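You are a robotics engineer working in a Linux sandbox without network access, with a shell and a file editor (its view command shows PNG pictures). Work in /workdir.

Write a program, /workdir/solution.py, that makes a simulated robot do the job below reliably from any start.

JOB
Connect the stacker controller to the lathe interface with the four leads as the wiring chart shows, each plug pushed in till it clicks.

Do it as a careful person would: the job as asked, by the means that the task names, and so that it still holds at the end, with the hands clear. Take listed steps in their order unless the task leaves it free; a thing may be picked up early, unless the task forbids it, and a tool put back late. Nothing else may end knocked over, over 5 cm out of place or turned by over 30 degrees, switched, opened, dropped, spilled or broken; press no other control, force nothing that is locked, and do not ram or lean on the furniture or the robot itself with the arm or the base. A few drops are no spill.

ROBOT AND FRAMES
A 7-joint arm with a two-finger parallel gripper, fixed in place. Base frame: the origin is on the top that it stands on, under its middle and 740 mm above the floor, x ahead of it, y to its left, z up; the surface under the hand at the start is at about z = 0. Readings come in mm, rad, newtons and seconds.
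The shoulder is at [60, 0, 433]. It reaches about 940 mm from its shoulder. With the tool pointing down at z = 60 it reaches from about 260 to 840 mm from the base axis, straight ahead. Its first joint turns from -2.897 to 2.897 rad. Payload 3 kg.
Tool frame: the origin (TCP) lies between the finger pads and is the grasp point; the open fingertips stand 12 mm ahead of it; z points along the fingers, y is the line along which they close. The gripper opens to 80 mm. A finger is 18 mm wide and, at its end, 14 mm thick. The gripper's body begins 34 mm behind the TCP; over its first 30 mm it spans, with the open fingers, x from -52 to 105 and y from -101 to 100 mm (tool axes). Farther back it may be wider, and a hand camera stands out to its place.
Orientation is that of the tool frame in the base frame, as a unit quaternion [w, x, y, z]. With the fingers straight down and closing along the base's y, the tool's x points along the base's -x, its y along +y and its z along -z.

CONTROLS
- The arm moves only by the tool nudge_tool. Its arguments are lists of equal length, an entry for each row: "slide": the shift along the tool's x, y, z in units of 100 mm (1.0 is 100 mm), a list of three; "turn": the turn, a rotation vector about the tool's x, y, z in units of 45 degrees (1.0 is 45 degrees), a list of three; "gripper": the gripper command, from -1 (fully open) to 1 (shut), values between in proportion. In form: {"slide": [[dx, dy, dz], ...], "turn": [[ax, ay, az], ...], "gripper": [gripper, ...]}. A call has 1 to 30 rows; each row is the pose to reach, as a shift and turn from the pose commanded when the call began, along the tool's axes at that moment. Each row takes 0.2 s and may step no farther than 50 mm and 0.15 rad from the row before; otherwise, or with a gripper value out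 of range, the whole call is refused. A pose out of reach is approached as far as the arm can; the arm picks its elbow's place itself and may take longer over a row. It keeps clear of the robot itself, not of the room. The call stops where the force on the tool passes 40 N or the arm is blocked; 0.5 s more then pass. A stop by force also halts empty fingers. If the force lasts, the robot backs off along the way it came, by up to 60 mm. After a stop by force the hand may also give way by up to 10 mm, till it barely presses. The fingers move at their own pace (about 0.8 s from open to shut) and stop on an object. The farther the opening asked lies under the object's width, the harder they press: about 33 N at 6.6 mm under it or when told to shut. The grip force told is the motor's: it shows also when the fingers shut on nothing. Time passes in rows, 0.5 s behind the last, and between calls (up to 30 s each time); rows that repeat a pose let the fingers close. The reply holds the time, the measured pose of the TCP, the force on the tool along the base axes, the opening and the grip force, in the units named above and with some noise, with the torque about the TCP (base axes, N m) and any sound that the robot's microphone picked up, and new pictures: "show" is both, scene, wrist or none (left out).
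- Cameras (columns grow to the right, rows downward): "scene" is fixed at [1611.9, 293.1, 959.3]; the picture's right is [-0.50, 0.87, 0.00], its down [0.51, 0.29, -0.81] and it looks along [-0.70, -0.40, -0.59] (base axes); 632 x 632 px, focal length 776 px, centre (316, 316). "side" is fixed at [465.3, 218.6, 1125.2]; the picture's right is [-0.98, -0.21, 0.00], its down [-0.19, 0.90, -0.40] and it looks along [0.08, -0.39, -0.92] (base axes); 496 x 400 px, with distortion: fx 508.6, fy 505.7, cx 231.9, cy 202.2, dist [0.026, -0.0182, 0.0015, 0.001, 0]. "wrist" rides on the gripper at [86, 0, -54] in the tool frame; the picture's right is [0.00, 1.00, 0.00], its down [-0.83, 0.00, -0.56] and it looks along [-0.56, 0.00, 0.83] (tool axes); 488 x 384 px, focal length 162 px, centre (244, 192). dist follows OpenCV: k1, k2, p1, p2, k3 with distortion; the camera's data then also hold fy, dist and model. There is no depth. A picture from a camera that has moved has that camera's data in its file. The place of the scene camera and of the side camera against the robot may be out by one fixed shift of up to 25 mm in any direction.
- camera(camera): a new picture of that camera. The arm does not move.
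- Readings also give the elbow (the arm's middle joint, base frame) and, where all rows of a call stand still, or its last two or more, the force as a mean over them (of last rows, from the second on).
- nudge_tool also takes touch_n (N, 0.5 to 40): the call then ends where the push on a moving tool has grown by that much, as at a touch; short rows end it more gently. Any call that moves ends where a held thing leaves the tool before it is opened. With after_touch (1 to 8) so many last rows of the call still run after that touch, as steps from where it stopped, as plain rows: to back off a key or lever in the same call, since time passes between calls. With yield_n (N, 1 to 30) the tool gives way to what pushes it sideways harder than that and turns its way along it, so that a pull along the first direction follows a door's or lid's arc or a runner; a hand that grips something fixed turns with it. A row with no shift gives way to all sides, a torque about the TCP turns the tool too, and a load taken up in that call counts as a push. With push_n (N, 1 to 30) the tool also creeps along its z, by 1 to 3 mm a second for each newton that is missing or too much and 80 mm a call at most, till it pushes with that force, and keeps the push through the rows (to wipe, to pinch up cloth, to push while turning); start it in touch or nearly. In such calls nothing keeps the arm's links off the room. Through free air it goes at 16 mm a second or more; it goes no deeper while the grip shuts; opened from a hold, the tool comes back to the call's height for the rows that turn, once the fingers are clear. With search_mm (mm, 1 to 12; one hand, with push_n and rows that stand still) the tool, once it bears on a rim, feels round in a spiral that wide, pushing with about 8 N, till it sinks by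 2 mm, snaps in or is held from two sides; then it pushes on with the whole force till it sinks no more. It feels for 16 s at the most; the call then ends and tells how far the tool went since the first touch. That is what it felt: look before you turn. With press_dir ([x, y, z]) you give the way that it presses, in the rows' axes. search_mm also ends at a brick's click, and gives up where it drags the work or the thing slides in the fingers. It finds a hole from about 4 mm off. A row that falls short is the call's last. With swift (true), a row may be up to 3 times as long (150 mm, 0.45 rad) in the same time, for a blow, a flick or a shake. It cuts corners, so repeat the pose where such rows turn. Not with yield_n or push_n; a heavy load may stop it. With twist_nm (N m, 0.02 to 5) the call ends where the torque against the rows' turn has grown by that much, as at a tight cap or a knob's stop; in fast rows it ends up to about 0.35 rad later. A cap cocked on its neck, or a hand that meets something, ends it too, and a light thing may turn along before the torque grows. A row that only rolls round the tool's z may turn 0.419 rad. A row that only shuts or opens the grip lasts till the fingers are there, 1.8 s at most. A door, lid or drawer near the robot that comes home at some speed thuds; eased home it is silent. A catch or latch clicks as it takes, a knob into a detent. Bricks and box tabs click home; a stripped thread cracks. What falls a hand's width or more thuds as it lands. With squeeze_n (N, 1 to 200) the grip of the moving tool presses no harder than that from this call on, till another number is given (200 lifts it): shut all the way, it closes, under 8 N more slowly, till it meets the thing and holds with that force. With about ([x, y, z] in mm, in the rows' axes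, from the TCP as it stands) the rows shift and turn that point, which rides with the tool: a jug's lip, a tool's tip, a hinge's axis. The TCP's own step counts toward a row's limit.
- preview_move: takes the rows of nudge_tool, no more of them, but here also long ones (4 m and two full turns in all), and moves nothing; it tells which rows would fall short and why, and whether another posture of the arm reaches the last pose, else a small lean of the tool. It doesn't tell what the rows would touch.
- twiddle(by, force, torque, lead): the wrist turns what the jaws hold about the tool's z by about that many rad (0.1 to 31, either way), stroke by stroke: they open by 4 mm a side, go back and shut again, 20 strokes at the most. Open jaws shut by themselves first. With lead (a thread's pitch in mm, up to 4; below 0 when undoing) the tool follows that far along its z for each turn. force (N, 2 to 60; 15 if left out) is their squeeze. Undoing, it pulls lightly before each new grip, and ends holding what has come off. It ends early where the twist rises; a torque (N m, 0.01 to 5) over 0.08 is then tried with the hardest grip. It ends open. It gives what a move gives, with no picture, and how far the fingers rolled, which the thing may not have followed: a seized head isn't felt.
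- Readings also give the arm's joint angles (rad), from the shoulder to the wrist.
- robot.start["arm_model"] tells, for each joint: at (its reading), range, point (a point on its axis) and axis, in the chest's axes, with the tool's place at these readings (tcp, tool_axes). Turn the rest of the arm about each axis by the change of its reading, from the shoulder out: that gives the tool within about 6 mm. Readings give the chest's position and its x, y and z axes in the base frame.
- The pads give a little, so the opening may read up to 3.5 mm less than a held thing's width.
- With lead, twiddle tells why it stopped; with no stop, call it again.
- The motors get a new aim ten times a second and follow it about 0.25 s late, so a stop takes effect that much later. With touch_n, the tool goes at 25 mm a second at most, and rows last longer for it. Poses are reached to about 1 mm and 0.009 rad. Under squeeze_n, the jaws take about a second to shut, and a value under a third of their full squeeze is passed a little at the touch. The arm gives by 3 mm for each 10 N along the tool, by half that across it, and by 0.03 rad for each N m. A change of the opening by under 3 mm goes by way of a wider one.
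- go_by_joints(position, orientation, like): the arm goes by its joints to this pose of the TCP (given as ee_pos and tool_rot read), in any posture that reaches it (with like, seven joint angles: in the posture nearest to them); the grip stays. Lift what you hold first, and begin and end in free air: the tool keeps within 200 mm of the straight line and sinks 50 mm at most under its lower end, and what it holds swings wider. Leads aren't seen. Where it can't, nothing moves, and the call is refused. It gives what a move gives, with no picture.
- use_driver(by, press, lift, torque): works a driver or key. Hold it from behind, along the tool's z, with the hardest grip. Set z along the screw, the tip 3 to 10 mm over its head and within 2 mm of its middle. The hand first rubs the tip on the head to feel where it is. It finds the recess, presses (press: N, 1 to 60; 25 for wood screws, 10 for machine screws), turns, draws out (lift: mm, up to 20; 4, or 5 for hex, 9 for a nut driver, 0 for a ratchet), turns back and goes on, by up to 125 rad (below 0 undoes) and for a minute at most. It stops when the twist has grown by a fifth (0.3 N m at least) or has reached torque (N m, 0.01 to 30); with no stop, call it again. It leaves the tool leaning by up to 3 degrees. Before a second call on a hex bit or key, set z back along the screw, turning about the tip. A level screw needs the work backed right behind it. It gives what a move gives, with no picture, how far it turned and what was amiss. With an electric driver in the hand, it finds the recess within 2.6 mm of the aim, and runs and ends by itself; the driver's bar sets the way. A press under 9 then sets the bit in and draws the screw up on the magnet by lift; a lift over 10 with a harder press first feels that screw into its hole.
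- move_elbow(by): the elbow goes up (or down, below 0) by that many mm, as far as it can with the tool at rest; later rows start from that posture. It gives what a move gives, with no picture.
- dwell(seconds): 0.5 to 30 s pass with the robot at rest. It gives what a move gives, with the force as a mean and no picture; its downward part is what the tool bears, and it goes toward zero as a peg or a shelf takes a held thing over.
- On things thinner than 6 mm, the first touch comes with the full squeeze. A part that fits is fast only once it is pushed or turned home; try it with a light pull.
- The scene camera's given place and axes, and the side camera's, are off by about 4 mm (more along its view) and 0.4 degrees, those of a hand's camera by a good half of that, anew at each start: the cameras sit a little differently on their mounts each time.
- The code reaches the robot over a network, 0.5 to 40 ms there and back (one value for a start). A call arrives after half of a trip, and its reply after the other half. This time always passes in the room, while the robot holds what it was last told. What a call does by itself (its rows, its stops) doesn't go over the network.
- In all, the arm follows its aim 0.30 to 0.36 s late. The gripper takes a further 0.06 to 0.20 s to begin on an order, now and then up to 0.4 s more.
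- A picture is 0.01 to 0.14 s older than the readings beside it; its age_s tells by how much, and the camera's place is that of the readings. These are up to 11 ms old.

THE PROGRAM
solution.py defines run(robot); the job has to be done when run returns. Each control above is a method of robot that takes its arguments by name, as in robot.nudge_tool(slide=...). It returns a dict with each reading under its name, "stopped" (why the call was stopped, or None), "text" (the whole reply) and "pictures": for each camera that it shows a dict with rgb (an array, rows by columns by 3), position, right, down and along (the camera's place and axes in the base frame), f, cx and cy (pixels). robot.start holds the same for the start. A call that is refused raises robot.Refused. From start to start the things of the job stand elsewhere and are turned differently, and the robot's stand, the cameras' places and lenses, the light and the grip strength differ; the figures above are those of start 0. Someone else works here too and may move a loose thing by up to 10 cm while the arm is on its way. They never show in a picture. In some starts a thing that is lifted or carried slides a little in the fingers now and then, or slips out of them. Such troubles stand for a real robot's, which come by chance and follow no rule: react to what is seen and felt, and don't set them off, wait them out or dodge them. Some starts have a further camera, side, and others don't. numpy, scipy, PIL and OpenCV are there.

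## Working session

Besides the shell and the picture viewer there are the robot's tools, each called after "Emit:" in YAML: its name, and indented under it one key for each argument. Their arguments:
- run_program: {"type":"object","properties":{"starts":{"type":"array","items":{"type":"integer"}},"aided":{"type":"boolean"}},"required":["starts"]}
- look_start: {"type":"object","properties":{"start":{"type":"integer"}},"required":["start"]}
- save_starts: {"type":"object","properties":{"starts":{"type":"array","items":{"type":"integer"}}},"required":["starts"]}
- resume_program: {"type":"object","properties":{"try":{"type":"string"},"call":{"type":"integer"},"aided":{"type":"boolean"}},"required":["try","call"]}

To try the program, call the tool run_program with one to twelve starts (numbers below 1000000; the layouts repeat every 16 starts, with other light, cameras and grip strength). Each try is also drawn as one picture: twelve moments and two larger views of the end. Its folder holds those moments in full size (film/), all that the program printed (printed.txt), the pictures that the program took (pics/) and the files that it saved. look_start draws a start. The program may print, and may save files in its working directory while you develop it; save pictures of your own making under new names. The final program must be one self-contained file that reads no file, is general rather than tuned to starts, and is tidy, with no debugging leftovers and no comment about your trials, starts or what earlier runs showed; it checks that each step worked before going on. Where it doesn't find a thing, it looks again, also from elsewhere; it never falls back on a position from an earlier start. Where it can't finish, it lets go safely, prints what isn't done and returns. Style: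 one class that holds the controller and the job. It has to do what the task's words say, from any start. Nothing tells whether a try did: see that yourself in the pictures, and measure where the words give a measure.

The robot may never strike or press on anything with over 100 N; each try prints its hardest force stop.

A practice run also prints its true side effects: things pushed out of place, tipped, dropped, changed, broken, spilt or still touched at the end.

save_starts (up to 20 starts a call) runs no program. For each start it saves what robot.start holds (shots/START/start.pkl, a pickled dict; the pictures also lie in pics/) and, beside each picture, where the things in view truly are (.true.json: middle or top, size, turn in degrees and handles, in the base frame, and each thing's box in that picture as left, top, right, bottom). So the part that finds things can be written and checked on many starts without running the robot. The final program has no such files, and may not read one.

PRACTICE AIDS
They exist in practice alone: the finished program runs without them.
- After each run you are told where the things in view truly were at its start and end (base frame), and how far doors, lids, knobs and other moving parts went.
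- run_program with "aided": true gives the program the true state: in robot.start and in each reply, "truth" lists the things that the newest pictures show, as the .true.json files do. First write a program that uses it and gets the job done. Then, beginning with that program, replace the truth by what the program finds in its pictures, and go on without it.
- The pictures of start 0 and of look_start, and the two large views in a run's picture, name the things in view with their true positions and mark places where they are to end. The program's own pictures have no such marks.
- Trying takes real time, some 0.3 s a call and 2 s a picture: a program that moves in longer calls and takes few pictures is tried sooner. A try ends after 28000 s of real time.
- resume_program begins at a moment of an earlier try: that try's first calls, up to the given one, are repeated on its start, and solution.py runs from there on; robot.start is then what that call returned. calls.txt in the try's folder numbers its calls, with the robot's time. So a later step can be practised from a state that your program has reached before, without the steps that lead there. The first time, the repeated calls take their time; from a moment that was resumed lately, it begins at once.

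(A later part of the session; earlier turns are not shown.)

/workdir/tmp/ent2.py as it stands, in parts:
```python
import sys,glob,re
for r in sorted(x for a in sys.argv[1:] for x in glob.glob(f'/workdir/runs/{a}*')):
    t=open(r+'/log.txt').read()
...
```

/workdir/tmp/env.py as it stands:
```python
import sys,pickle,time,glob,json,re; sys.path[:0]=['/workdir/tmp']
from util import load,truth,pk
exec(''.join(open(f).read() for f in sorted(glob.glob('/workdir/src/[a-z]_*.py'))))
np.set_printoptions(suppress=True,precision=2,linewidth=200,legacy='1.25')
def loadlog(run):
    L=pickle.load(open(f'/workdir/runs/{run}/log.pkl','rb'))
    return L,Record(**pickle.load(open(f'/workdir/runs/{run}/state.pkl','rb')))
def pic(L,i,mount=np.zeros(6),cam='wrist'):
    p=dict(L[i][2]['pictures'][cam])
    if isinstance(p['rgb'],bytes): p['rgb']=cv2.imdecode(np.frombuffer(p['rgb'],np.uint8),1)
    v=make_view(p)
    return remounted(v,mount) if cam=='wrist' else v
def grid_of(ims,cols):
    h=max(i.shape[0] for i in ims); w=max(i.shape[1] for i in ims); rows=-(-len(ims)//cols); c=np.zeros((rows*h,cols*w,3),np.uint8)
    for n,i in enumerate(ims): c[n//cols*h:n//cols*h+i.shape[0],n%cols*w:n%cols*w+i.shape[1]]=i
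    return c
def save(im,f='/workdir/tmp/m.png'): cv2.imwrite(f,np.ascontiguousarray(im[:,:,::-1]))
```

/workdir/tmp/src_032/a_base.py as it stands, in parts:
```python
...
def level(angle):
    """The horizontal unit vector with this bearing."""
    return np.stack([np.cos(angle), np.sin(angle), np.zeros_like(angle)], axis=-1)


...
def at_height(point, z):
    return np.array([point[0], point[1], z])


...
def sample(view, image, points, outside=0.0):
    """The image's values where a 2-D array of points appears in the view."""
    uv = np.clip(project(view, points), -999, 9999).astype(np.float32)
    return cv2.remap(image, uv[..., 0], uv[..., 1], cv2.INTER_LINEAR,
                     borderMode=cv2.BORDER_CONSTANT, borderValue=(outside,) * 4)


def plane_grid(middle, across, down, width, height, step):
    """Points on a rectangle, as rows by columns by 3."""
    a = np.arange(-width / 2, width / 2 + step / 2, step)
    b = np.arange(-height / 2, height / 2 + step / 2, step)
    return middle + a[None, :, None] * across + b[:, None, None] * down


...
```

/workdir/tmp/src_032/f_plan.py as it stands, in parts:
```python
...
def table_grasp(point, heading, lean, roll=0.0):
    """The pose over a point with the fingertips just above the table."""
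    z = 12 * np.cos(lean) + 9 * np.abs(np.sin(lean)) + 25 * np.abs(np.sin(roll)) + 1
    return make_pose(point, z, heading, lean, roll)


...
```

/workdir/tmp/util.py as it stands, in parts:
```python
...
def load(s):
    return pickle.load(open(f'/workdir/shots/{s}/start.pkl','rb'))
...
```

Emit:
run_program:
  starts: [40,47,52,53,54,55,56,57,58,59,60,61]

```text
start 40: the program ran to its end; ended at 1135 s after 406 calls; force stops 0; side effects: none; picture: runs/032_start40/film.png
truly, at the start (base frame, mm): yellow lead middle [472.0, -287.0, 3.0]; yellow plug middle [756.0, -300.0, 7.0], turned -93.0 degrees; yellow plug middle [189.0, -290.0, 7.0], turned -89.0 degrees; blue lead middle [472.0, -58.0, 3.0]; blue plug middle [752.0, -112.0, 7.0], turned -100.0 degrees; blue plug middle [193.0, -4.0, 7.0], turned -100.0 degrees; red lead middle [327.0, -278.0, 5.0]; red plug middle [552.0, -130.0, 7.0], turned -42.0 degrees; red plug middle [52.0, -314.0, 7.0], turned -88.0 degrees; green lead middle [318.0, -225.0, 3.0]; green plug middle [602.0, -241.0, 7.0], turned -92.0 degrees; green plug middle [34.0, -211.0, 7.0], turned -92.0 degrees
truly, at the end (base frame, mm): yellow lead middle [451.0, -205.0, 23.0]; yellow plug middle [610.0, -334.0, 50.0], turned -18.0 degrees; yellow plug middle [291.0, -334.0, 49.0], turned 176.0 degrees; blue lead middle [380.0, -217.0, 34.0]; blue plug middle [560.0, -334.0, 50.0], turned 51.0 degrees; blue plug middle [190.0, -334.0, 50.0], turned 103.0 degrees; red lead middle [426.0, -194.0, 23.0]; red plug middle [510.0, -334.0, 50.0], turned 69.0 degrees; red plug middle [340.0, -334.0, 49.0], turned -179.0 degrees; green lead middle [344.0, -197.0, 22.0]; green plug middle [460.0, -334.0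, 50.0], turned 148.0 degrees; green plug middle [240.0, -334.0, 50.0], turned -86.0 degrees
Trying again: the fingers landed on something.
All four leads are connected as the chart shows.
steps 17
real 1137 calls 406

start 47: the program ran to its end; ended at 744 s after 242 calls; force stops 0; side effects: none; picture: runs/032_start47/film.png
truly, at the start (base frame, mm): yellow lead middle [470.0, 103.0, 3.0]; yellow plug middle [682.0, 294.0, 7.0], turned -48.0 degrees; yellow plug middle [257.0, -86.0, 7.0], turned -47.0 degrees; blue lead middle [505.0, 281.0, 6.0]; blue plug middle [729.0, 452.0, 7.0], turned 121.0 degrees; blue plug middle [261.0, 145.0, 7.0], turned -78.0 degrees; red lead middle [575.0, 216.0, 3.0]; red plug middle [788.0, 405.0, 7.0], turned -47.0 degrees; red plug middle [362.0, 27.0, 7.0], turned -45.0 degrees; green lead middle [397.0, 238.0, 3.0]; green plug middle [599.0, 437.0, 7.0], turned -49.0 degrees; green plug middle [186.0, 50.0, 7.0], turned -58.0 degrees
truly, at the end (base frame, mm): yellow lead middle [460.0, 241.0, 22.0]; yellow plug middle [667.0, 266.0, 49.0], turned -132.0 degrees; yellow plug middle [442.0, 39.0, 50.0], turned -155.0 degrees; blue lead middle [419.0, 179.0, 30.0]; blue plug middle [632.0, 230.0, 49.0], turned 45.0 degrees; blue plug middle [371.0, -31.0, 50.0], turned 45.0 degrees; red lead middle [432.0, 233.0, 20.0]; red plug middle [597.0, 195.0, 50.0], turned -42.0 degrees; red plug middle [477.0, 75.0, 50.0], turned 180.0 degrees; green lead middle [388.0, 184.0, 26.0]; green plug middle [562.0, 160.0, 50.0], turned 33.0 degrees; green plug middle [406.0, 4.0, 50.0], turned 23.0 degrees
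Trying again: the fingers landed on something.
All four leads are connected as the chart shows.
steps 10
real 829 calls 242

start 52: the program ran to its end; ended at 709 s after 242 calls; force stops 0; side effects: none; picture: runs/032_start52/film.png
truly, at the start (base frame, mm): yellow lead middle [434.0, -309.0, 4.0]; yellow plug middle [712.0, -327.0, 7.0], turned -83.0 degrees; yellow plug middle [155.0, -275.0, 7.0], turned -88.0 degrees; blue lead middle [405.0, -129.0, 3.0]; blue plug middle [689.0, -108.0, 7.0], turned -85.0 degrees; blue plug middle [121.0, -150.0, 7.0], turned -85.0 degrees; red lead middle [408.0, -286.0, 3.0]; red plug middle [683.0, -247.0, 7.0], turned -92.0 degrees; red plug middle [135.0, -332.0, 7.0], turned -94.0 degrees; green lead middle [283.0, -181.0, 3.0]; green plug middle [562.0, -127.0, 7.0], turned -66.0 degrees; green plug middle [4.0, -236.0, 7.0], turned -78.0 degrees
truly, at the end (base frame, mm): yellow lead middle [398.0, -257.0, 21.0]; yellow plug middle [560.0, -385.0, 49.0], turned -89.0 degrees; yellow plug middle [240.0, -385.0, 50.0], turned 90.0 degrees; blue lead middle [327.0, -268.0, 28.0]; blue plug middle [510.0, -385.0, 50.0], turned -171.0 degrees; blue plug middle [140.0, -385.0, 50.0], turned -107.0 degrees; red lead middle [368.0, -241.0, 20.0]; red plug middle [460.0, -385.0, 50.0], turned -79.0 degrees; red plug middle [290.0, -385.0, 50.0], turned 76.0 degrees; green lead middle [301.0, -244.0, 25.0]; green plug middle [410.0, -385.0, 50.0], turned -57.0 degrees; green plug middle [190.0, -385.0, 50.0], turned -77.0 degrees
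Trying again: the yellow plug did not click.
All four leads are connected as the chart shows.
steps 10
real 806 calls 242

start 53: the program ran to its end; ended at 743 s after 263 calls; force stops 0; side effects: none; picture: runs/032_start53/film.png
truly, at the start (base frame, mm): yellow lead middle [350.0, -206.0, 3.0]; yellow plug middle [634.0, -190.0, 7.0], turned -86.0 degrees; yellow plug middle [66.0, -221.0, 7.0], turned -85.0 degrees; blue lead middle [572.0, -9.0, 3.0]; blue plug middle [855.0, 20.0, 7.0], turned -83.0 degrees; blue plug middle [289.0, -39.0, 7.0], turned -83.0 degrees; red lead middle [552.0, -238.0, 3.0]; red plug middle [836.0, -234.0, 7.0], turned -88.0 degrees; red plug middle [267.0, -242.0, 7.0], turned -88.0 degrees; green lead middle [554.0, -109.0, 3.0]; green plug middle [837.0, -82.0, 7.0], turned -83.0 degrees; green plug middle [270.0, -137.0, 7.0], turned -83.0 degrees
truly, at the end (base frame, mm): yellow lead middle [499.0, -155.0, 25.0]; yellow plug middle [660.0, -284.0, 49.0], turned -75.0 degrees; yellow plug middle [340.0, -285.0, 50.0], turned 176.0 degrees; blue lead middle [430.0, -168.0, 26.0]; blue plug middle [610.0, -285.0, 50.0], turned -16.0 degrees; blue plug middle [240.0, -284.0, 49.0], turned 84.0 degrees; red lead middle [463.0, -142.0, 19.0]; red plug middle [560.0, -285.0, 50.0], turned -160.0 degrees; red plug middle [390.0, -284.0, 50.0], turned -75.0 degrees; green lead middle [399.0, -145.0, 24.0]; green plug middle [510.0, -284.0, 49.0], turned -93.0 degrees; green plug middle [290.0, -284.0, 50.0], turned -80.0 degrees
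Trying again: the lead slipped out of the fingers.
All four leads are connected as the chart shows.
steps 12
real 815 calls 263

start 54: the program ran to its end; ended at 642 s after 231 calls; force stops 0; side effects: none; picture: runs/032_start54/film.png
truly, at the start (base frame, mm): yellow lead middle [569.0, -138.0, 3.0]; yellow plug middle [842.0, -194.0, 7.0], turned -95.0 degrees; yellow plug middle [294.0, -98.0, 7.0], turned -84.0 degrees; blue lead middle [458.0, 39.0, 3.0]; blue plug middle [743.0, 41.0, 7.0], turned -89.0 degrees; blue plug middle [174.0, 37.0, 7.0], turned -89.0 degrees; red lead middle [415.0, -152.0, 4.0]; red plug middle [698.0, -123.0, 7.0], turned -93.0 degrees; red plug middle [131.0, -171.0, 7.0], turned -82.0 degrees; green lead middle [472.0, -49.0, 3.0]; green plug middle [756.0, -56.0, 7.0], turned -90.0 degrees; green plug middle [187.0, -44.0, 7.0], turned -90.0 degrees
truly, at the end (base frame, mm): yellow lead middle [497.0, -108.0, 20.0]; yellow plug middle [660.0, -235.0, 49.0], turned -78.0 degrees; yellow plug middle [340.0, -235.0, 50.0], turned 17.0 degrees; blue lead middle [429.0, -120.0, 23.0]; blue plug middle [610.0, -235.0, 50.0], turned -111.0 degrees; blue plug middle [240.0, -235.0, 50.0], turned 104.0 degrees; red lead middle [491.0, -91.0, 22.0]; red plug middle [560.0, -235.0, 50.0], turned -103.0 degrees; red plug middle [390.0, -235.0, 50.0], turned -57.0 degrees; green lead middle [398.0, -95.0, 23.0]; green plug middle [510.0, -235.0, 50.0], turned -98.0 degrees; green plug middle [290.0, -235.0, 50.0], turned 94.0 degrees
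Trying again: the fingers landed on something.
All four leads are connected as the chart shows.
steps 10
real 757 calls 231

start 55: the program ran to its end; ended at 851 s after 282 calls; force stops 0; side effects: none; picture: runs/032_start55/film.png
truly, at the start (base frame, mm): yellow lead middle [444.0, -225.0, 3.0]; yellow plug middle [729.0, -221.0, 7.0], turned -88.0 degrees; yellow plug middle [160.0, -228.0, 7.0], turned -88.0 degrees; blue lead middle [525.0, 11.0, 3.0]; blue plug middle [805.0, -37.0, 7.0], turned -99.0 degrees; blue plug middle [244.0, 59.0, 7.0], turned -99.0 degrees; red lead middle [508.0, -106.0, 3.0]; red plug middle [792.0, -120.0, 7.0], turned -92.0 degrees; red plug middle [224.0, -91.0, 7.0], turned -92.0 degrees; green lead middle [336.0, -144.0, 3.0]; green plug middle [621.0, -133.0, 7.0], turned -86.0 degrees; green plug middle [52.0, -156.0, 7.0], turned -87.0 degrees
truly, at the end (base frame, mm): yellow lead middle [451.0, -107.0, 20.0]; yellow plug middle [610.0, -235.0, 49.0], turned -112.0 degrees; yellow plug middle [290.0, -234.0, 49.0], turned 176.0 degrees; blue lead middle [379.0, -120.0, 24.0]; blue plug middle [560.0, -235.0, 50.0], turned -106.0 degrees; blue plug middle [190.0, -235.0, 50.0], turned 2.0 degrees; red lead middle [438.0, -90.0, 22.0]; red plug middle [510.0, -235.0, 50.0], turned -2.0 degrees; red plug middle [340.0, -234.0, 49.0], turned 97.0 degrees; green lead middle [328.0, -100.0, 36.0]; green plug middle [460.0, -234.0, 49.0], turned 177.0 degrees; green plug middle [240.0, -235.0, 50.0], turned -180.0 degrees
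All four leads are connected as the chart shows.
steps 10
real 896 calls 282

start 56: the program ran to its end; ended at 1311 s after 627 calls; force stops 0; side effects: none; picture: runs/032_start56/film.png
truly, at the start (base frame, mm): yellow lead middle [472.0, -287.0, 3.0]; yellow plug middle [756.0, -301.0, 7.0], turned -93.0 degrees; yellow plug middle [189.0, -290.0, 7.0], turned -89.0 degrees; blue lead middle [472.0, -58.0, 3.0]; blue plug middle [752.0, -113.0, 7.0], turned -100.0 degrees; blue plug middle [193.0, -4.0, 7.0], turned -100.0 degrees; red lead middle [327.0, -278.0, 5.0]; red plug middle [552.0, -131.0, 7.0], turned -42.0 degrees; red plug middle [52.0, -314.0, 7.0], turned -88.0 degrees; green lead middle [318.0, -225.0, 3.0]; green plug middle [602.0, -241.0, 7.0], turned -92.0 degrees; green plug middle [34.0, -211.0, 7.0], turned -92.0 degrees
truly, at the end (base frame, mm): yellow lead middle [442.0, -208.0, 24.0]; yellow plug middle [610.0, -335.0, 50.0], turned -132.0 degrees; yellow plug middle [290.0, -335.0, 50.0], turned 179.0 degrees; blue lead middle [376.0, -219.0, 22.0]; blue plug middle [560.0, -335.0, 49.0], turned -80.0 degrees; blue plug middle [190.0, -335.0, 50.0], turned 32.0 degrees; red lead middle [472.0, -222.0, 25.0]; red plug middle [510.0, -335.0, 49.0], turned 0.0 degrees; red plug middle [340.0, -335.0, 50.0], turned 50.0 degrees; green lead middle [302.0, -287.0, 12.0]; green plug middle [524.0, -199.0, 7.0], turned 122.0 degrees; green plug middle [240.0, -334.0, 49.0], turned 83.0 degrees
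Trying again: the red plug does not sit right in the fingers.
Trying again: the lead slipped out of the fingers.
Trying again: the fingers landed on something.
Trying again: the fingers landed on something.
Trying again: the lead caught on something.
Trying again: the fingers landed on something.
Trying again: the fingers landed on something.
Trying again: none of the free plugs can be got hold of.
Trying again: none of the free plugs can be got hold of.
Trying again: none of the free plugs can be got hold of.
Trying again: none of the free plugs can be got hold of.
Trying again: none of the free plugs can be got hold of.
Trying again: none of the free plugs can be got hold of.
Trying again: none of the free plugs can be got hold of.
Trying again: none of the free plugs can be got hold of.
Trying again: none of the free plugs can be got hold of.
Trying again: none of the free plugs can be got hold of.
Not done: the green lead at the stacker.
steps 30
real 1389 calls 627

start 57: the program ran to its end; ended at 657 s after 262 calls; force stops 0; side effects: none; picture: runs/032_start57/film.png
truly, at the start (base frame, mm): yellow lead middle [470.0, -247.0, 4.0]; yellow plug middle [749.0, -295.0, 7.0], turned -91.0 degrees; yellow plug middle [191.0, -207.0, 7.0], turned -88.0 degrees; blue lead middle [492.0, -105.0, 3.0]; blue plug middle [776.0, -95.0, 7.0], turned -87.0 degrees; blue plug middle [207.0, -116.0, 7.0], turned -87.0 degrees; red lead middle [500.0, -201.0, 4.0]; red plug middle [782.0, -182.0, 7.0], turned -81.0 degrees; red plug middle [233.0, -152.0, 7.0], turned 179.0 degrees; green lead middle [371.0, -249.0, 5.0]; green plug middle [643.0, -176.0, 8.0], turned -155.0 degrees; green plug middle [89.0, -260.0, 7.0], turned -94.0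 degrees
truly, at the end (base frame, mm): yellow lead middle [450.0, -205.0, 25.0]; yellow plug middle [610.0, -334.0, 50.0], turned -179.0 degrees; yellow plug middle [290.0, -334.0, 50.0], turned 115.0 degrees; blue lead middle [375.0, -217.0, 28.0]; blue plug middle [560.0, -334.0, 50.0], turned 178.0 degrees; blue plug middle [190.0, -334.0, 50.0], turned 32.0 degrees; red lead middle [458.0, -195.0, 25.0]; red plug middle [510.0, -335.0, 50.0], turned 175.0 degrees; red plug middle [340.0, -335.0, 50.0], turned 166.0 degrees; green lead middle [347.0, -202.0, 21.0]; green plug middle [460.0, -334.0, 50.0], turned -160.0 degrees; green plug middle [240.0, -334.0, 50.0], turned 152.0 degrees
Trying again: the fingers landed on something.
All four leads are connected as the chart shows.
steps 12
real 682 calls 262

start 58: the program ran to its end; ended at 677 s after 265 calls; force stops 0; side effects: none; picture: runs/032_start58/film.png
truly, at the start (base frame, mm): yellow lead middle [362.0, -455.0, 3.0]; yellow plug middle [554.0, -665.0, 7.0], turned -137.0 degrees; yellow plug middle [170.0, -244.0, 7.0], turned -136.0 degrees; blue lead middle [473.0, -378.0, 5.0]; blue plug middle [644.0, -597.0, 7.0], turned 58.0 degrees; blue plug middle [313.0, -149.0, 7.0], turned -130.0 degrees; red lead middle [255.0, -435.0, 3.0]; red plug middle [450.0, -642.0, 7.0], turned -136.0 degrees; red plug middle [61.0, -227.0, 7.0], turned -136.0 degrees; green lead middle [425.0, -331.0, 3.0]; green plug middle [655.0, -499.0, 7.0], turned -122.0 degrees; green plug middle [197.0, -161.0, 7.0], turned -125.0 degrees
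truly, at the end (base frame, mm): yellow lead middle [346.0, -426.0, 20.0]; yellow plug middle [372.0, -632.0, 49.0], turned -141.0 degrees; yellow plug middle [145.0, -406.0, 50.0], turned -18.0 degrees; blue lead middle [288.0, -386.0, 31.0]; blue plug middle [336.0, -597.0, 50.0], turned -44.0 degrees; blue plug middle [75.0, -336.0, 50.0], turned -46.0 degrees; red lead middle [349.0, -404.0, 21.0]; red plug middle [301.0, -561.0, 49.0], turned 138.0 degrees; red plug middle [181.0, -442.0, 50.0], turned 123.0 degrees; green lead middle [290.0, -352.0, 27.0]; green plug middle [265.0, -526.0, 50.0], turned -68.0 degrees; green plug middle [110.0, -371.0, 50.0], turned 137.0 degrees
Trying again: the fingers landed on something.
Trying again: the lead caught on something.
Trying again: the fingers landed on something.
All four leads are connected as the chart shows.
steps 13
real 690 calls 265

start 59: the program ran to its end; ended at 621 s after 206 calls; force stops 0; side effects: none; picture: runs/032_start59/film.png
truly, at the start (base frame, mm): yellow lead middle [566.0, -119.0, 3.0]; yellow plug middle [846.0, -73.0, 7.0], turned -82.0 degrees; yellow plug middle [283.0, -156.0, 7.0], turned -80.0 degrees; blue lead middle [606.0, -35.0, 5.0]; blue plug middle [885.0, -28.0, 7.0], turned 101.0 degrees; blue plug middle [347.0, 56.0, 7.0], turned -127.0 degrees; red lead middle [506.0, -96.0, 4.0]; red plug middle [788.0, -122.0, 7.0], turned -94.0 degrees; red plug middle [224.0, -71.0, 7.0], turned -96.0 degrees; green lead middle [573.0, 30.0, 3.0]; green plug middle [854.0, 81.0, 7.0], turned -76.0 degrees; green plug middle [295.0, -31.0, 7.0], turned -78.0 degrees
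truly, at the end (base frame, mm): yellow lead middle [583.0, -61.0, 24.0]; yellow plug middle [760.0, -185.0, 50.0], turned -23.0 degrees; yellow plug middle [440.0, -185.0, 50.0], turned -59.0 degrees; blue lead middle [537.0, -72.0, 24.0]; blue plug middle [710.0, -185.0, 50.0], turned -75.0 degrees; blue plug middle [340.0, -185.0, 50.0], turned -180.0 degrees; red lead middle [552.0, -45.0, 25.0]; red plug middle [660.0, -184.0, 49.0], turned -178.0 degrees; red plug middle [490.0, -185.0, 49.0], turned 97.0 degrees; green lead middle [509.0, -45.0, 21.0]; green plug middle [610.0, -184.0, 49.0], turned -65.0 degrees; green plug middle [390.0, -185.0, 50.0], turned 36.0 degrees
All four leads are connected as the chart shows.
steps 9
real 693 calls 206

start 60: the program ran to its end; ended at 848 s after 287 calls; force stops 0; side effects: none; picture: runs/032_start60/film.png
truly, at the start (base frame, mm): yellow lead middle [509.0, -227.0, 4.0]; yellow plug middle [792.0, -218.0, 7.0], turned -85.0 degrees; yellow plug middle [226.0, -228.0, 7.0], turned -91.0 degrees; blue lead middle [399.0, -163.0, 6.0]; blue plug middle [680.0, -116.0, 7.0], turned -85.0 degrees; blue plug middle [117.0, -194.0, 7.0], turned 89.0 degrees; red lead middle [583.0, -224.0, 3.0]; red plug middle [856.0, -157.0, 7.0], turned -78.0 degrees; red plug middle [309.0, -279.0, 7.0], turned -87.0 degrees; green lead middle [419.0, -179.0, 3.0]; green plug middle [700.0, -166.0, 7.0], turned -78.0 degrees; green plug middle [139.0, -158.0, 7.0], turned -89.0 degrees
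truly, at the end (base frame, mm): yellow lead middle [484.0, -209.0, 23.0]; yellow plug middle [660.0, -334.0, 50.0], turned -25.0 degrees; yellow plug middle [340.0, -334.0, 50.0], turned 139.0 degrees; blue lead middle [444.0, -221.0, 29.0]; blue plug middle [610.0, -334.0, 50.0], turned 180.0 degrees; blue plug middle [241.0, -334.0, 49.0], turned 179.0 degrees; red lead middle [461.0, -209.0, 30.0]; red plug middle [560.0, -334.0, 50.0], turned -100.0 degrees; red plug middle [389.0, -334.0, 51.0], turned -177.0 degrees; green lead middle [403.0, -195.0, 24.0]; green plug middle [510.0, -334.0, 49.0], turned -74.0 degrees; green plug middle [290.0, -334.0, 50.0], turned 119.0 degrees
Trying again: the arm fell short: stopped in row 8: the held thing left the tool; the commanded pose is now the measured one.
Trying again: the red lead is not where it was seen.
Trying again: the red lead is not where it was seen.
Trying again: the red plug is not where it was seen.
Trying again: the fingers landed on something.
All four leads are connected as the chart shows.
steps 15
real 970 calls 287

start 61: the program ran to its end; ended at 691 s after 235 calls; force stops 0; side effects: none; picture: runs/032_start61/film.png
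truly, at the start (base frame, mm): yellow lead middle [367.0, -250.0, 3.0]; yellow plug middle [648.0, -206.0, 7.0], turned -80.0 degrees; yellow plug middle [85.0, -293.0, 7.0], turned -80.0 degrees; blue lead middle [552.0, -188.0, 3.0]; blue plug middle [832.0, -149.0, 7.0], turned -84.0 degrees; blue plug middle [274.0, -236.0, 7.0], turned -84.0 degrees; red lead middle [534.0, -283.0, 3.0]; red plug middle [815.0, -244.0, 7.0], turned -81.0 degrees; red plug middle [252.0, -322.0, 7.0], turned -81.0 degrees; green lead middle [520.0, -184.0, 4.0]; green plug middle [804.0, -200.0, 7.0], turned -91.0 degrees; green plug middle [238.0, -173.0, 7.0], turned -89.0 degrees
truly, at the end (base frame, mm): yellow lead middle [479.0, -212.0, 22.0]; yellow plug middle [660.0, -334.0, 49.0], turned -177.0 degrees; yellow plug middle [340.0, -334.0, 50.0], turned 139.0 degrees; blue lead middle [434.0, -219.0, 27.0]; blue plug middle [610.0, -335.0, 50.0], turned 110.0 degrees; blue plug middle [240.0, -335.0, 50.0], turned 70.0 degrees; red lead middle [463.0, -190.0, 22.0]; red plug middle [560.0, -335.0, 50.0], turned -41.0 degrees; red plug middle [390.0, -335.0, 50.0], turned -180.0 degrees; green lead middle [422.0, -203.0, 22.0]; green plug middle [510.0, -335.0, 50.0], turned 149.0 degrees; green plug middle [290.0, -335.0, 50.0], turned -14.0 degrees
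Trying again: the fingers landed on something.
All four leads are connected as the chart shows.
steps 10
real 721 calls 235
```

```bash
cd /workdir && cp -r src tmp/src_032 && grep -E '^@|^!' runs/032_start56/log.txt | cut -c1-170; cat tmp/maps.py; cat tmp/why.py
```

```text
@ PLAN 1 red lathe cost 111 [  56.2 -313.3   15.7  180.    25.     0. ] top 440
@ PLAN 3 red stacker cost 7 [ 587.5 -148.4   15.7  105.    25.     0. ] top 119
! plan the red plug does not sit right in the fingers
@ PLAN 5 red stacker cost 77 [ 589.8 -146.2   15.7  127.5   25.     0. ] top 119
! plan the lead slipped out of the fingers
@ PLAN 7 red stacker cost 98 [589.9 -96.1  15.7 135.   25.    0. ] top 119
@ PLAN 9 yellow shift cost 127 [ 750.2 -299.3   17.3  352.5    0.    10. ] top 82
! take the fingers landed on something
! plan the fingers landed on something
@ PLAN 11 green shift cost 154 [ 189.5 -208.5   13.   162.     0.     0. ] top 78
@ PLAN 13 green shift cost 137 [  62.6 -262.3   13.   155.     0.     0. ] top 78
@ PLAN 15 yellow sweep cost 164 [ 693.6 -308.2   13.    90.1    0.     0. ] top 13
@ PLAN 17 green shift cost 222 [  15.  -301.5   13.   185.5    0.     0. ] top 78
@ PLAN 19 green lathe cost 232 [ -37.8 -341.    15.7  195.    25.     0. ] top 110
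@ PLAN 21 green shift cost 186 [ 514.3 -209.8   16.   202.5   35.     0. ] top 81
! take the fingers landed on something
! plan the fingers landed on something
@ PLAN 23 blue stacker cost 241 [ 746.2 -109.3   15.7  352.5   25.     0. ] top 180
@ PLAN 25 blue lathe cost 11 [326.2 -29.   15.7 202.5  25.    0. ] top 110
@ PLAN 27 yellow shift cost 242 [ 695.2 -211.4   13.   360.     0.     0. ] top 78
@ PLAN 29 yellow stacker cost 273 [ 836.2 -131.4   16.   360.    35.     0. ] top 360
@ PLAN 31 yellow lathe cost 99 [ 506.9 -252.4   15.7  285.    25.     0. ] top 119
! plan the lead caught on something
@ PLAN 33 yellow shift cost 133 [ 492.7 -134.8   13.    97.     0.     0. ] top 78
@ PLAN 35 yellow lathe cost 8 [ 381.5 -100.4   15.7  255.    25.     0. ] top 119
@ PLAN 37 green shift cost 189 [ 236.5 -253.7   15.7  286.    25.     0. ] top 81
! take the fingers landed on something
! plan the fingers landed on something
@ PLAN 39 green shift cost 608 [ 457.7 -240.8   15.7  242.1   25.     0. ] top 81
! take the fingers landed on something
! plan the fingers landed on something
exec(open('/workdir/tmp/env.py').read())
# maps.py run[:a:b] ...   one ortho map per look, with the plan that followed
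ims=[]
COL=dict(zip(COLOURS,((255,120,120),(255,255,0),(0,255,0),(120,200,255))))
for arg in sys.argv[1:]:
    run,*r=arg.split(':'); L,S=loadlog(run); EV=pickle.load(open(f'/workdir/runs/{run}/ev.pkl','rb'))
    w=Wirer.__new__(Wirer); w.__dict__.update(vars(S)); w.ports=[]; obs=w.obstacles()
    b=S.bench; n=np.cross(UP,b.along); step=2.8
    grid=plane_grid(b.middle+230*b.out+5*UP-20*b.along,b.along,-n,980,540,step)
    px=lambda q:(int(((np.r_[q[:2],0]-grid[0,0])@b.along)/step),int(((np.r_[q[:2],0]-grid[0,0])@-n)/step))
    looks=[i for i,e in enumerate(EV) if e.kind=='look']
    for k,i in list(enumerate(looks))[slice(*map(int,r)) if r else slice(None)]:
        e=EV[i]; V=[pic(L,j,S.mount) for j in e.pics[:2]]; d=[np.linalg.norm(grid-v.place,axis=2) for v in V]
        im=np.where((d[0]<d[1])[...,None],sample(V[0],V[0].rgb,grid),sample(V[1],V[1].rgb,grid)).copy()
        m=distance_to(grid,obs)<0; im[m]=im[m]//2
        for c,rear,axis,seen in e.ends: cv2.circle(im,px(rear+62*axis),2,COL[c] if seen else (255,0,255),-1)
        t=''
        if i+1<len(EV) and EV[i+1].kind!='look':
            p=EV[i+1]; pts=[px(q) for q in [p.grasp,*p.stops]]
            cv2.polylines(im,[np.array(pts)],False,(255,255,255),1); cv2.circle(im,pts[0],5,(255,255,255),1)
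            if p.pred: cv2.arrowedLine(im,px(p.pred.rear[0]),px(p.pred.rear[0]+53*p.pred.axis[0]),(255,255,255),1,tipLength=.3)
            t=f'{p.colour} {p.kind} c{p.cost:.0f} z{p.stops[:,2].max():.0f}'
            cv2.putText(im,p.err[:50],(3,26),0,.4,(255,150,255),1)
        cv2.putText(im,f'{run.split("start")[1]}.{k} #{e.pics[0]} {t}',(3,12),0,.42,(255,255,0),1); ims.append(im)
save(grid_of(ims,4))
exec(open('/workdir/tmp/env.py').read())
# why.py run look_index : replays the planning of one step
def state(run,k):
    L,S=loadlog(run); EV=pickle.load(open(f'/workdir/runs/{run}/ev.pkl','rb'))
    w=Wirer.__new__(Wirer); w.__dict__.update(vars(S))
    i=[i for i,e in enumerate(EV) if e.kind=='look'][k]
    for p in w.ports: p.seated=any(e.kind==p.side and e.colour==p.colour and not e.err for e in EV[:i] if e.kind!='look')
    w.note([x[2] for x in L[:EV[i].pics[-1]] if 'ee_pos' in x[2]][-1])
    return w,[pic(L,j,S.mount) for j in EV[i].pics]
if __name__=='__main__':
    w,views=state(sys.argv[1],int(sys.argv[2])); b=w.bench; obs=w.obstacles()
    uv=lambda p:(round((p[:3]-b.middle)@b.along),round((p[:3]-b.middle)@b.out))
    for l in w.leads_in(views):
        print(l.colour,[(uv(e.rear),round(np.degrees(wrap(bearing(e.axis)-bearing(b.along)))),e.seen,len(e.cable),[round(float(f)) for g in [plug_grasp(e,x) for x in LEANS] for f in (clearance(g,obs),reach_margin(g),finger_gap(l.others,g,PLUG_JAWS))]) for e in l.ends])
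        for p in sorted(plan_for(l,[],b,obs),key=lambda p:p.cost)[:int(sys.argv[3]) if len(sys.argv)>3 else 4]:
            above=shifted(p.grasp,up=40); q=best_posture(w.arm,through(above,[above,p.grasp,*p.stops],40),w.things())
            print('   ','C' if p.port else 'S' if p.jaws else 'W',round(p.cost),uv(p.grasp),'lean',round(np.degrees(p.grasp[4])),'->',uv(p.stops[min(2,len(p.stops)-1)]),'roll',round(np.degrees(p.stops[-1,5])),round(p.stops[:,2].max()),None if q is None else q.round(1))
```

View /workdir/runs/032_start56/film.png

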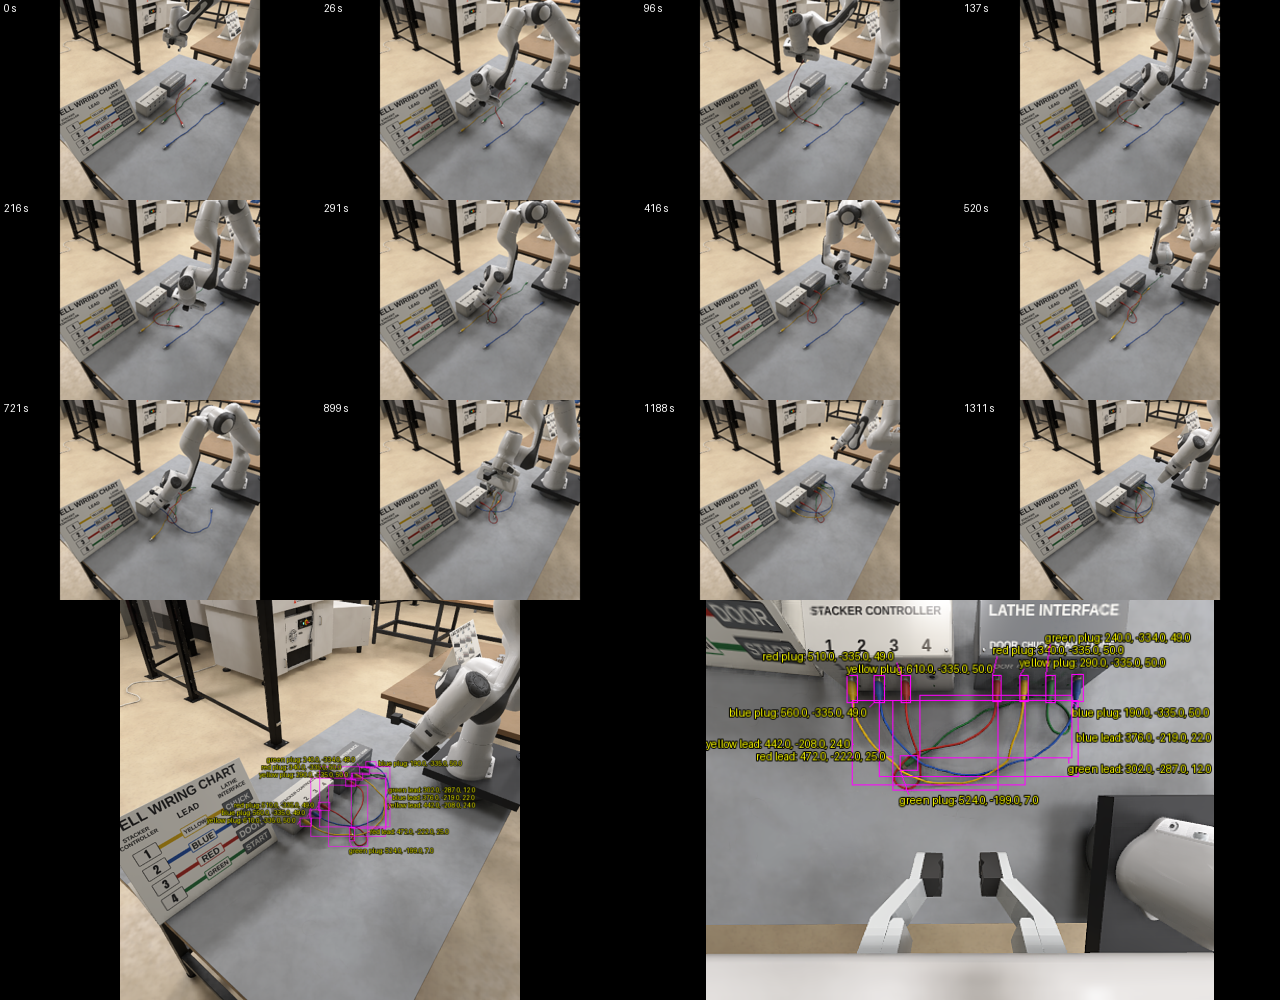

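```bash
cd /workdir && python3 tmp/maps.py 032_start56:0:22 && python3 tmp/why.py 032_start56 18 8; python3 tmp/why.py 032_start56 20 8; python3 tmp/why.py 032_start56 10 4
```

```text
green [((-224, 84), -60, True, 27, [-1, 76, 51, 2, 76, 51])]
    S 164 (-163, 96) lean 25 -> (-148, 133) roll 0 81 [-1.8  0.7  0.6  2.7 -2.6  0.7 -0.6]
    S 172 (-163, 96) lean 35 -> (-126, 111) roll 0 81 [-1.3  0.5  0.3  2.8 -2.8  0.8 -0.2]
    S 179 (-173, 113) lean 25 -> (-136, 129) roll 0 81 [-1.9  0.7  0.6  2.7 -2.8  0.6 -0.7]
    S 190 (-173, 113) lean 35 -> (-133, 113) roll 0 81 None
    S 258 (-226, 73) lean 25 -> (-241, 110) roll 0 81 None
    S 259 (-162, 87) lean 25 -> (-190, 116) roll 0 81 [-1.8  0.7  0.6  2.7 -2.6  0.7 -0.6]
    S 268 (-229, 92) lean 25 -> (-304, 92) roll 0 81 None
    S 269 (-226, 73) lean 35 -> (-327, 31) roll 0 81 None
green [((-290, 514), 114, False, 25, [-49, -32, 58, -50, -32, 58])]
yellow [((336, 137), 0, True, 27, [52, 39, 58, 44, 39, 58]), ((-179, 72), 173, True, 27, [-34, 132, -2, -35, 159, -2])]
    C 146 (355, 137) lean 25 -> (135, 410) roll 0 440 None
    C 151 (355, 137) lean 25 -> (249, 387) roll 0 440 None
    C 153 (355, 137) lean 35 -> (135, 410) roll 0 440 None
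    C 158 (355, 137) lean 35 -> (249, 387) roll 0 440 None
green [((97, 132), 23, True, 27, [-4, -67, -2, -6, -67, -2])]
    S 186 (115, 139) lean 35 -> (37, 217) roll 0 81 [-0.6  0.8  0.3  1.9 -0.7  1.1 -0.2]
    S 193 (115, 139) lean 25 -> (37, 217) roll 0 81 [-0.7  0.8  0.3  2.  -0.7  0.8 -0.2]
blue [((326, 242), -7, True, 27, [150, 92, 58, 149, 92, 58]), ((-187, 341), 165, True, 27, [-17, 22, 58, -4, 51, 58])]
    C 241 (345, 239) lean 25 -> (348, 104) roll 0 180 [-0.5  1.1  0.3  1.6 -1.3  0.1 -2.2]
    C 246 (345, 239) lean 25 -> (385, 152) roll 0 260 [-0.5  1.1  0.3  1.6 -1.3  0.1 -2.2]
    C 247 (345, 239) lean 25 -> (415, 197) roll 0 260 [-0.5  1.1  0.3  1.6 -1.3  0.1 -2.2]
    C 248 (345, 239) lean 25 -> (370, 47) roll 0 260 [-0.5  1.1  0.3  1.6 -1.3  0.1 -2.2]
```

View /workdir/tmp/m.png

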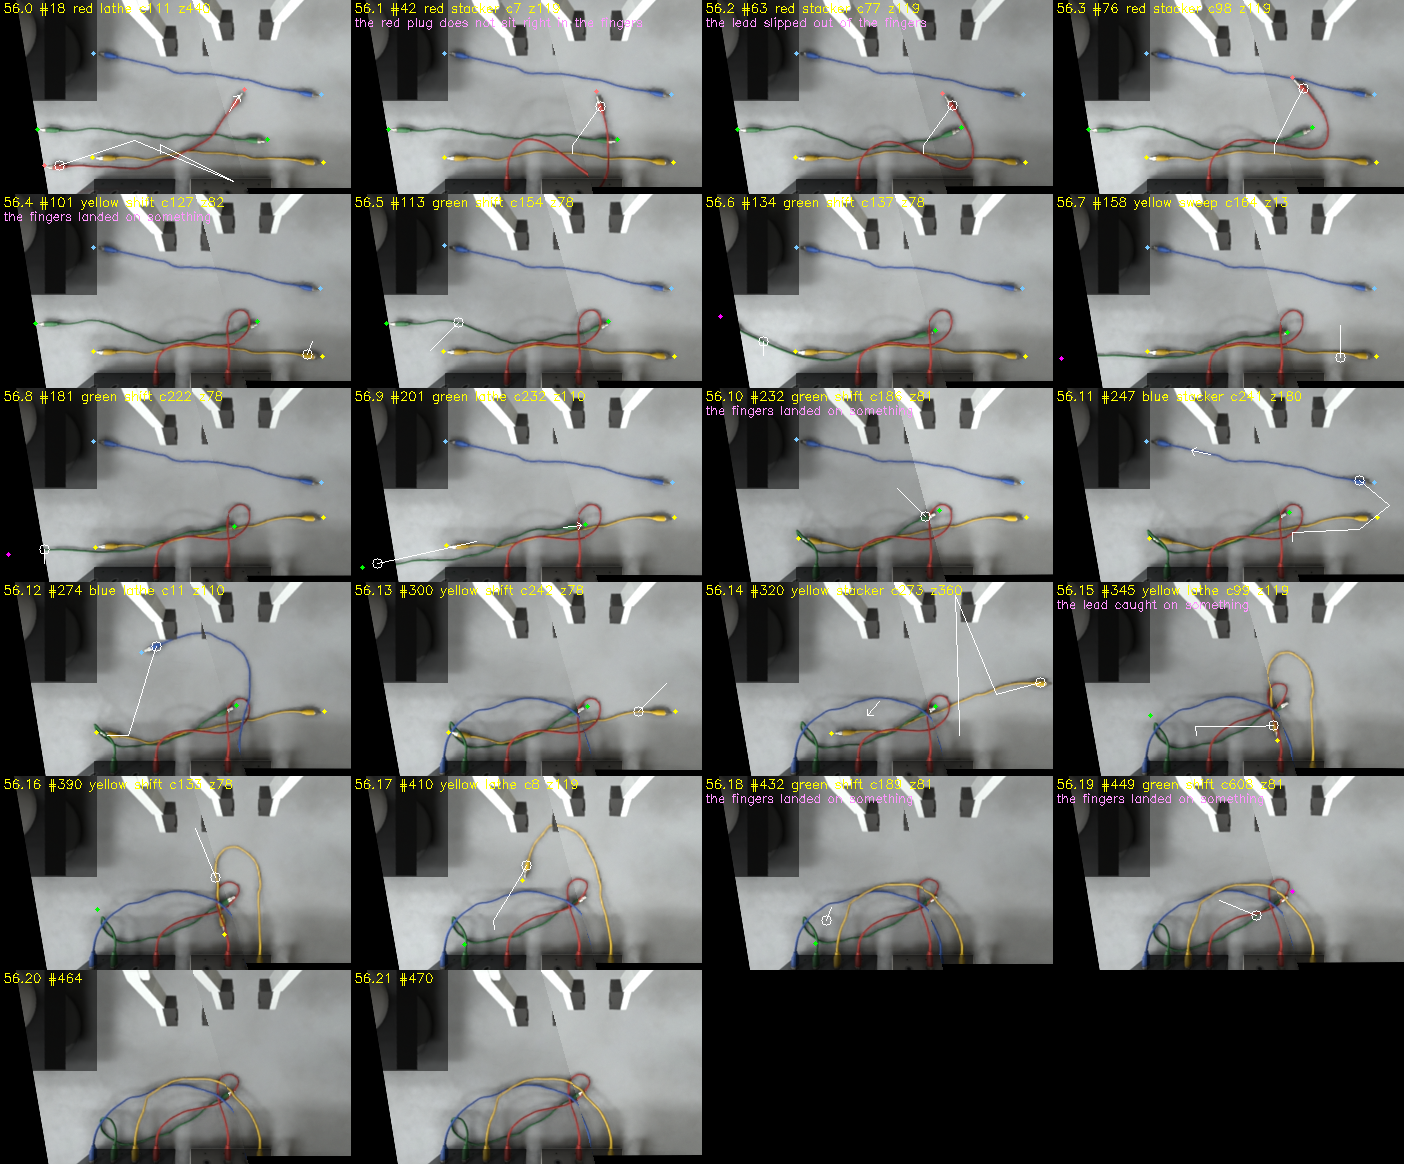

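```bash
cd /workdir && cat > tmp/landed.py <<'E'
exec(open('/workdir/tmp/env.py').read())
# all failed takes: picture of aim, with planned finger places
ims=[]
for r in sorted(x.split('/')[-1] for a in sys.argv[1:] for x in glob.glob(f'/workdir/runs/{a}*')):
    L,S=loadlog(r); EV=pickle.load(open(f'/workdir/runs/{r}/ev.pkl','rb'))
    for k,e in enumerate(EV):
        if e.kind!='look' and 'landed' in e.err:
            i=e.at; v=pic(L,i,S.mount)
            j=next(j for j in range(i,i+9) if L[j][1].get('touch_n'))
            while L[j+1][1].get('touch_n') and not L[j][2]['stopped']: j+=1
            o=L[j][2]; p=np.array(o['ee_pos']); dz=p[2]-table_grasp(e.grasp[:3],*e.grasp[3:5])[2]
            g=plane_grid(at_height(p,6),level(e.grasp[3]-np.pi/2),-level(e.grasp[3]),120,120,.6)
            im=sample(v,v.rgb,g).copy(); w=o['opening']/2
            for s in (1,-1):
                cv2.rectangle(im,(int(100+s*w/.6),int(100-(9+12*np.sin(e.grasp[4]))/.6)),(int(100+s*(w+14)/.6),int(100+(9-12*np.sin(e.grasp[4]))/.6)),(255,255,255),1)
            cv2.putText(im,f'{r[:3]}.{r[9:]}.{k//2} {e.colour[0]} {e.kind[:5]}',(3,12),0,.42,(255,255,0),1)
            cv2.putText(im,f'dz{dz:.1f} F{o["ft_force"][2]:.0f} l{np.degrees(e.grasp[4]):.0f} r{np.degrees(e.grasp[5]):.0f} {"stop" if o["stopped"] else ""}',(3,26),0,.42,(255,255,0),1)
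            ims.append(im)
save(grid_of(ims,7))
E
python3 tmp/landed.py 030 032
```

```text
(no output)
```

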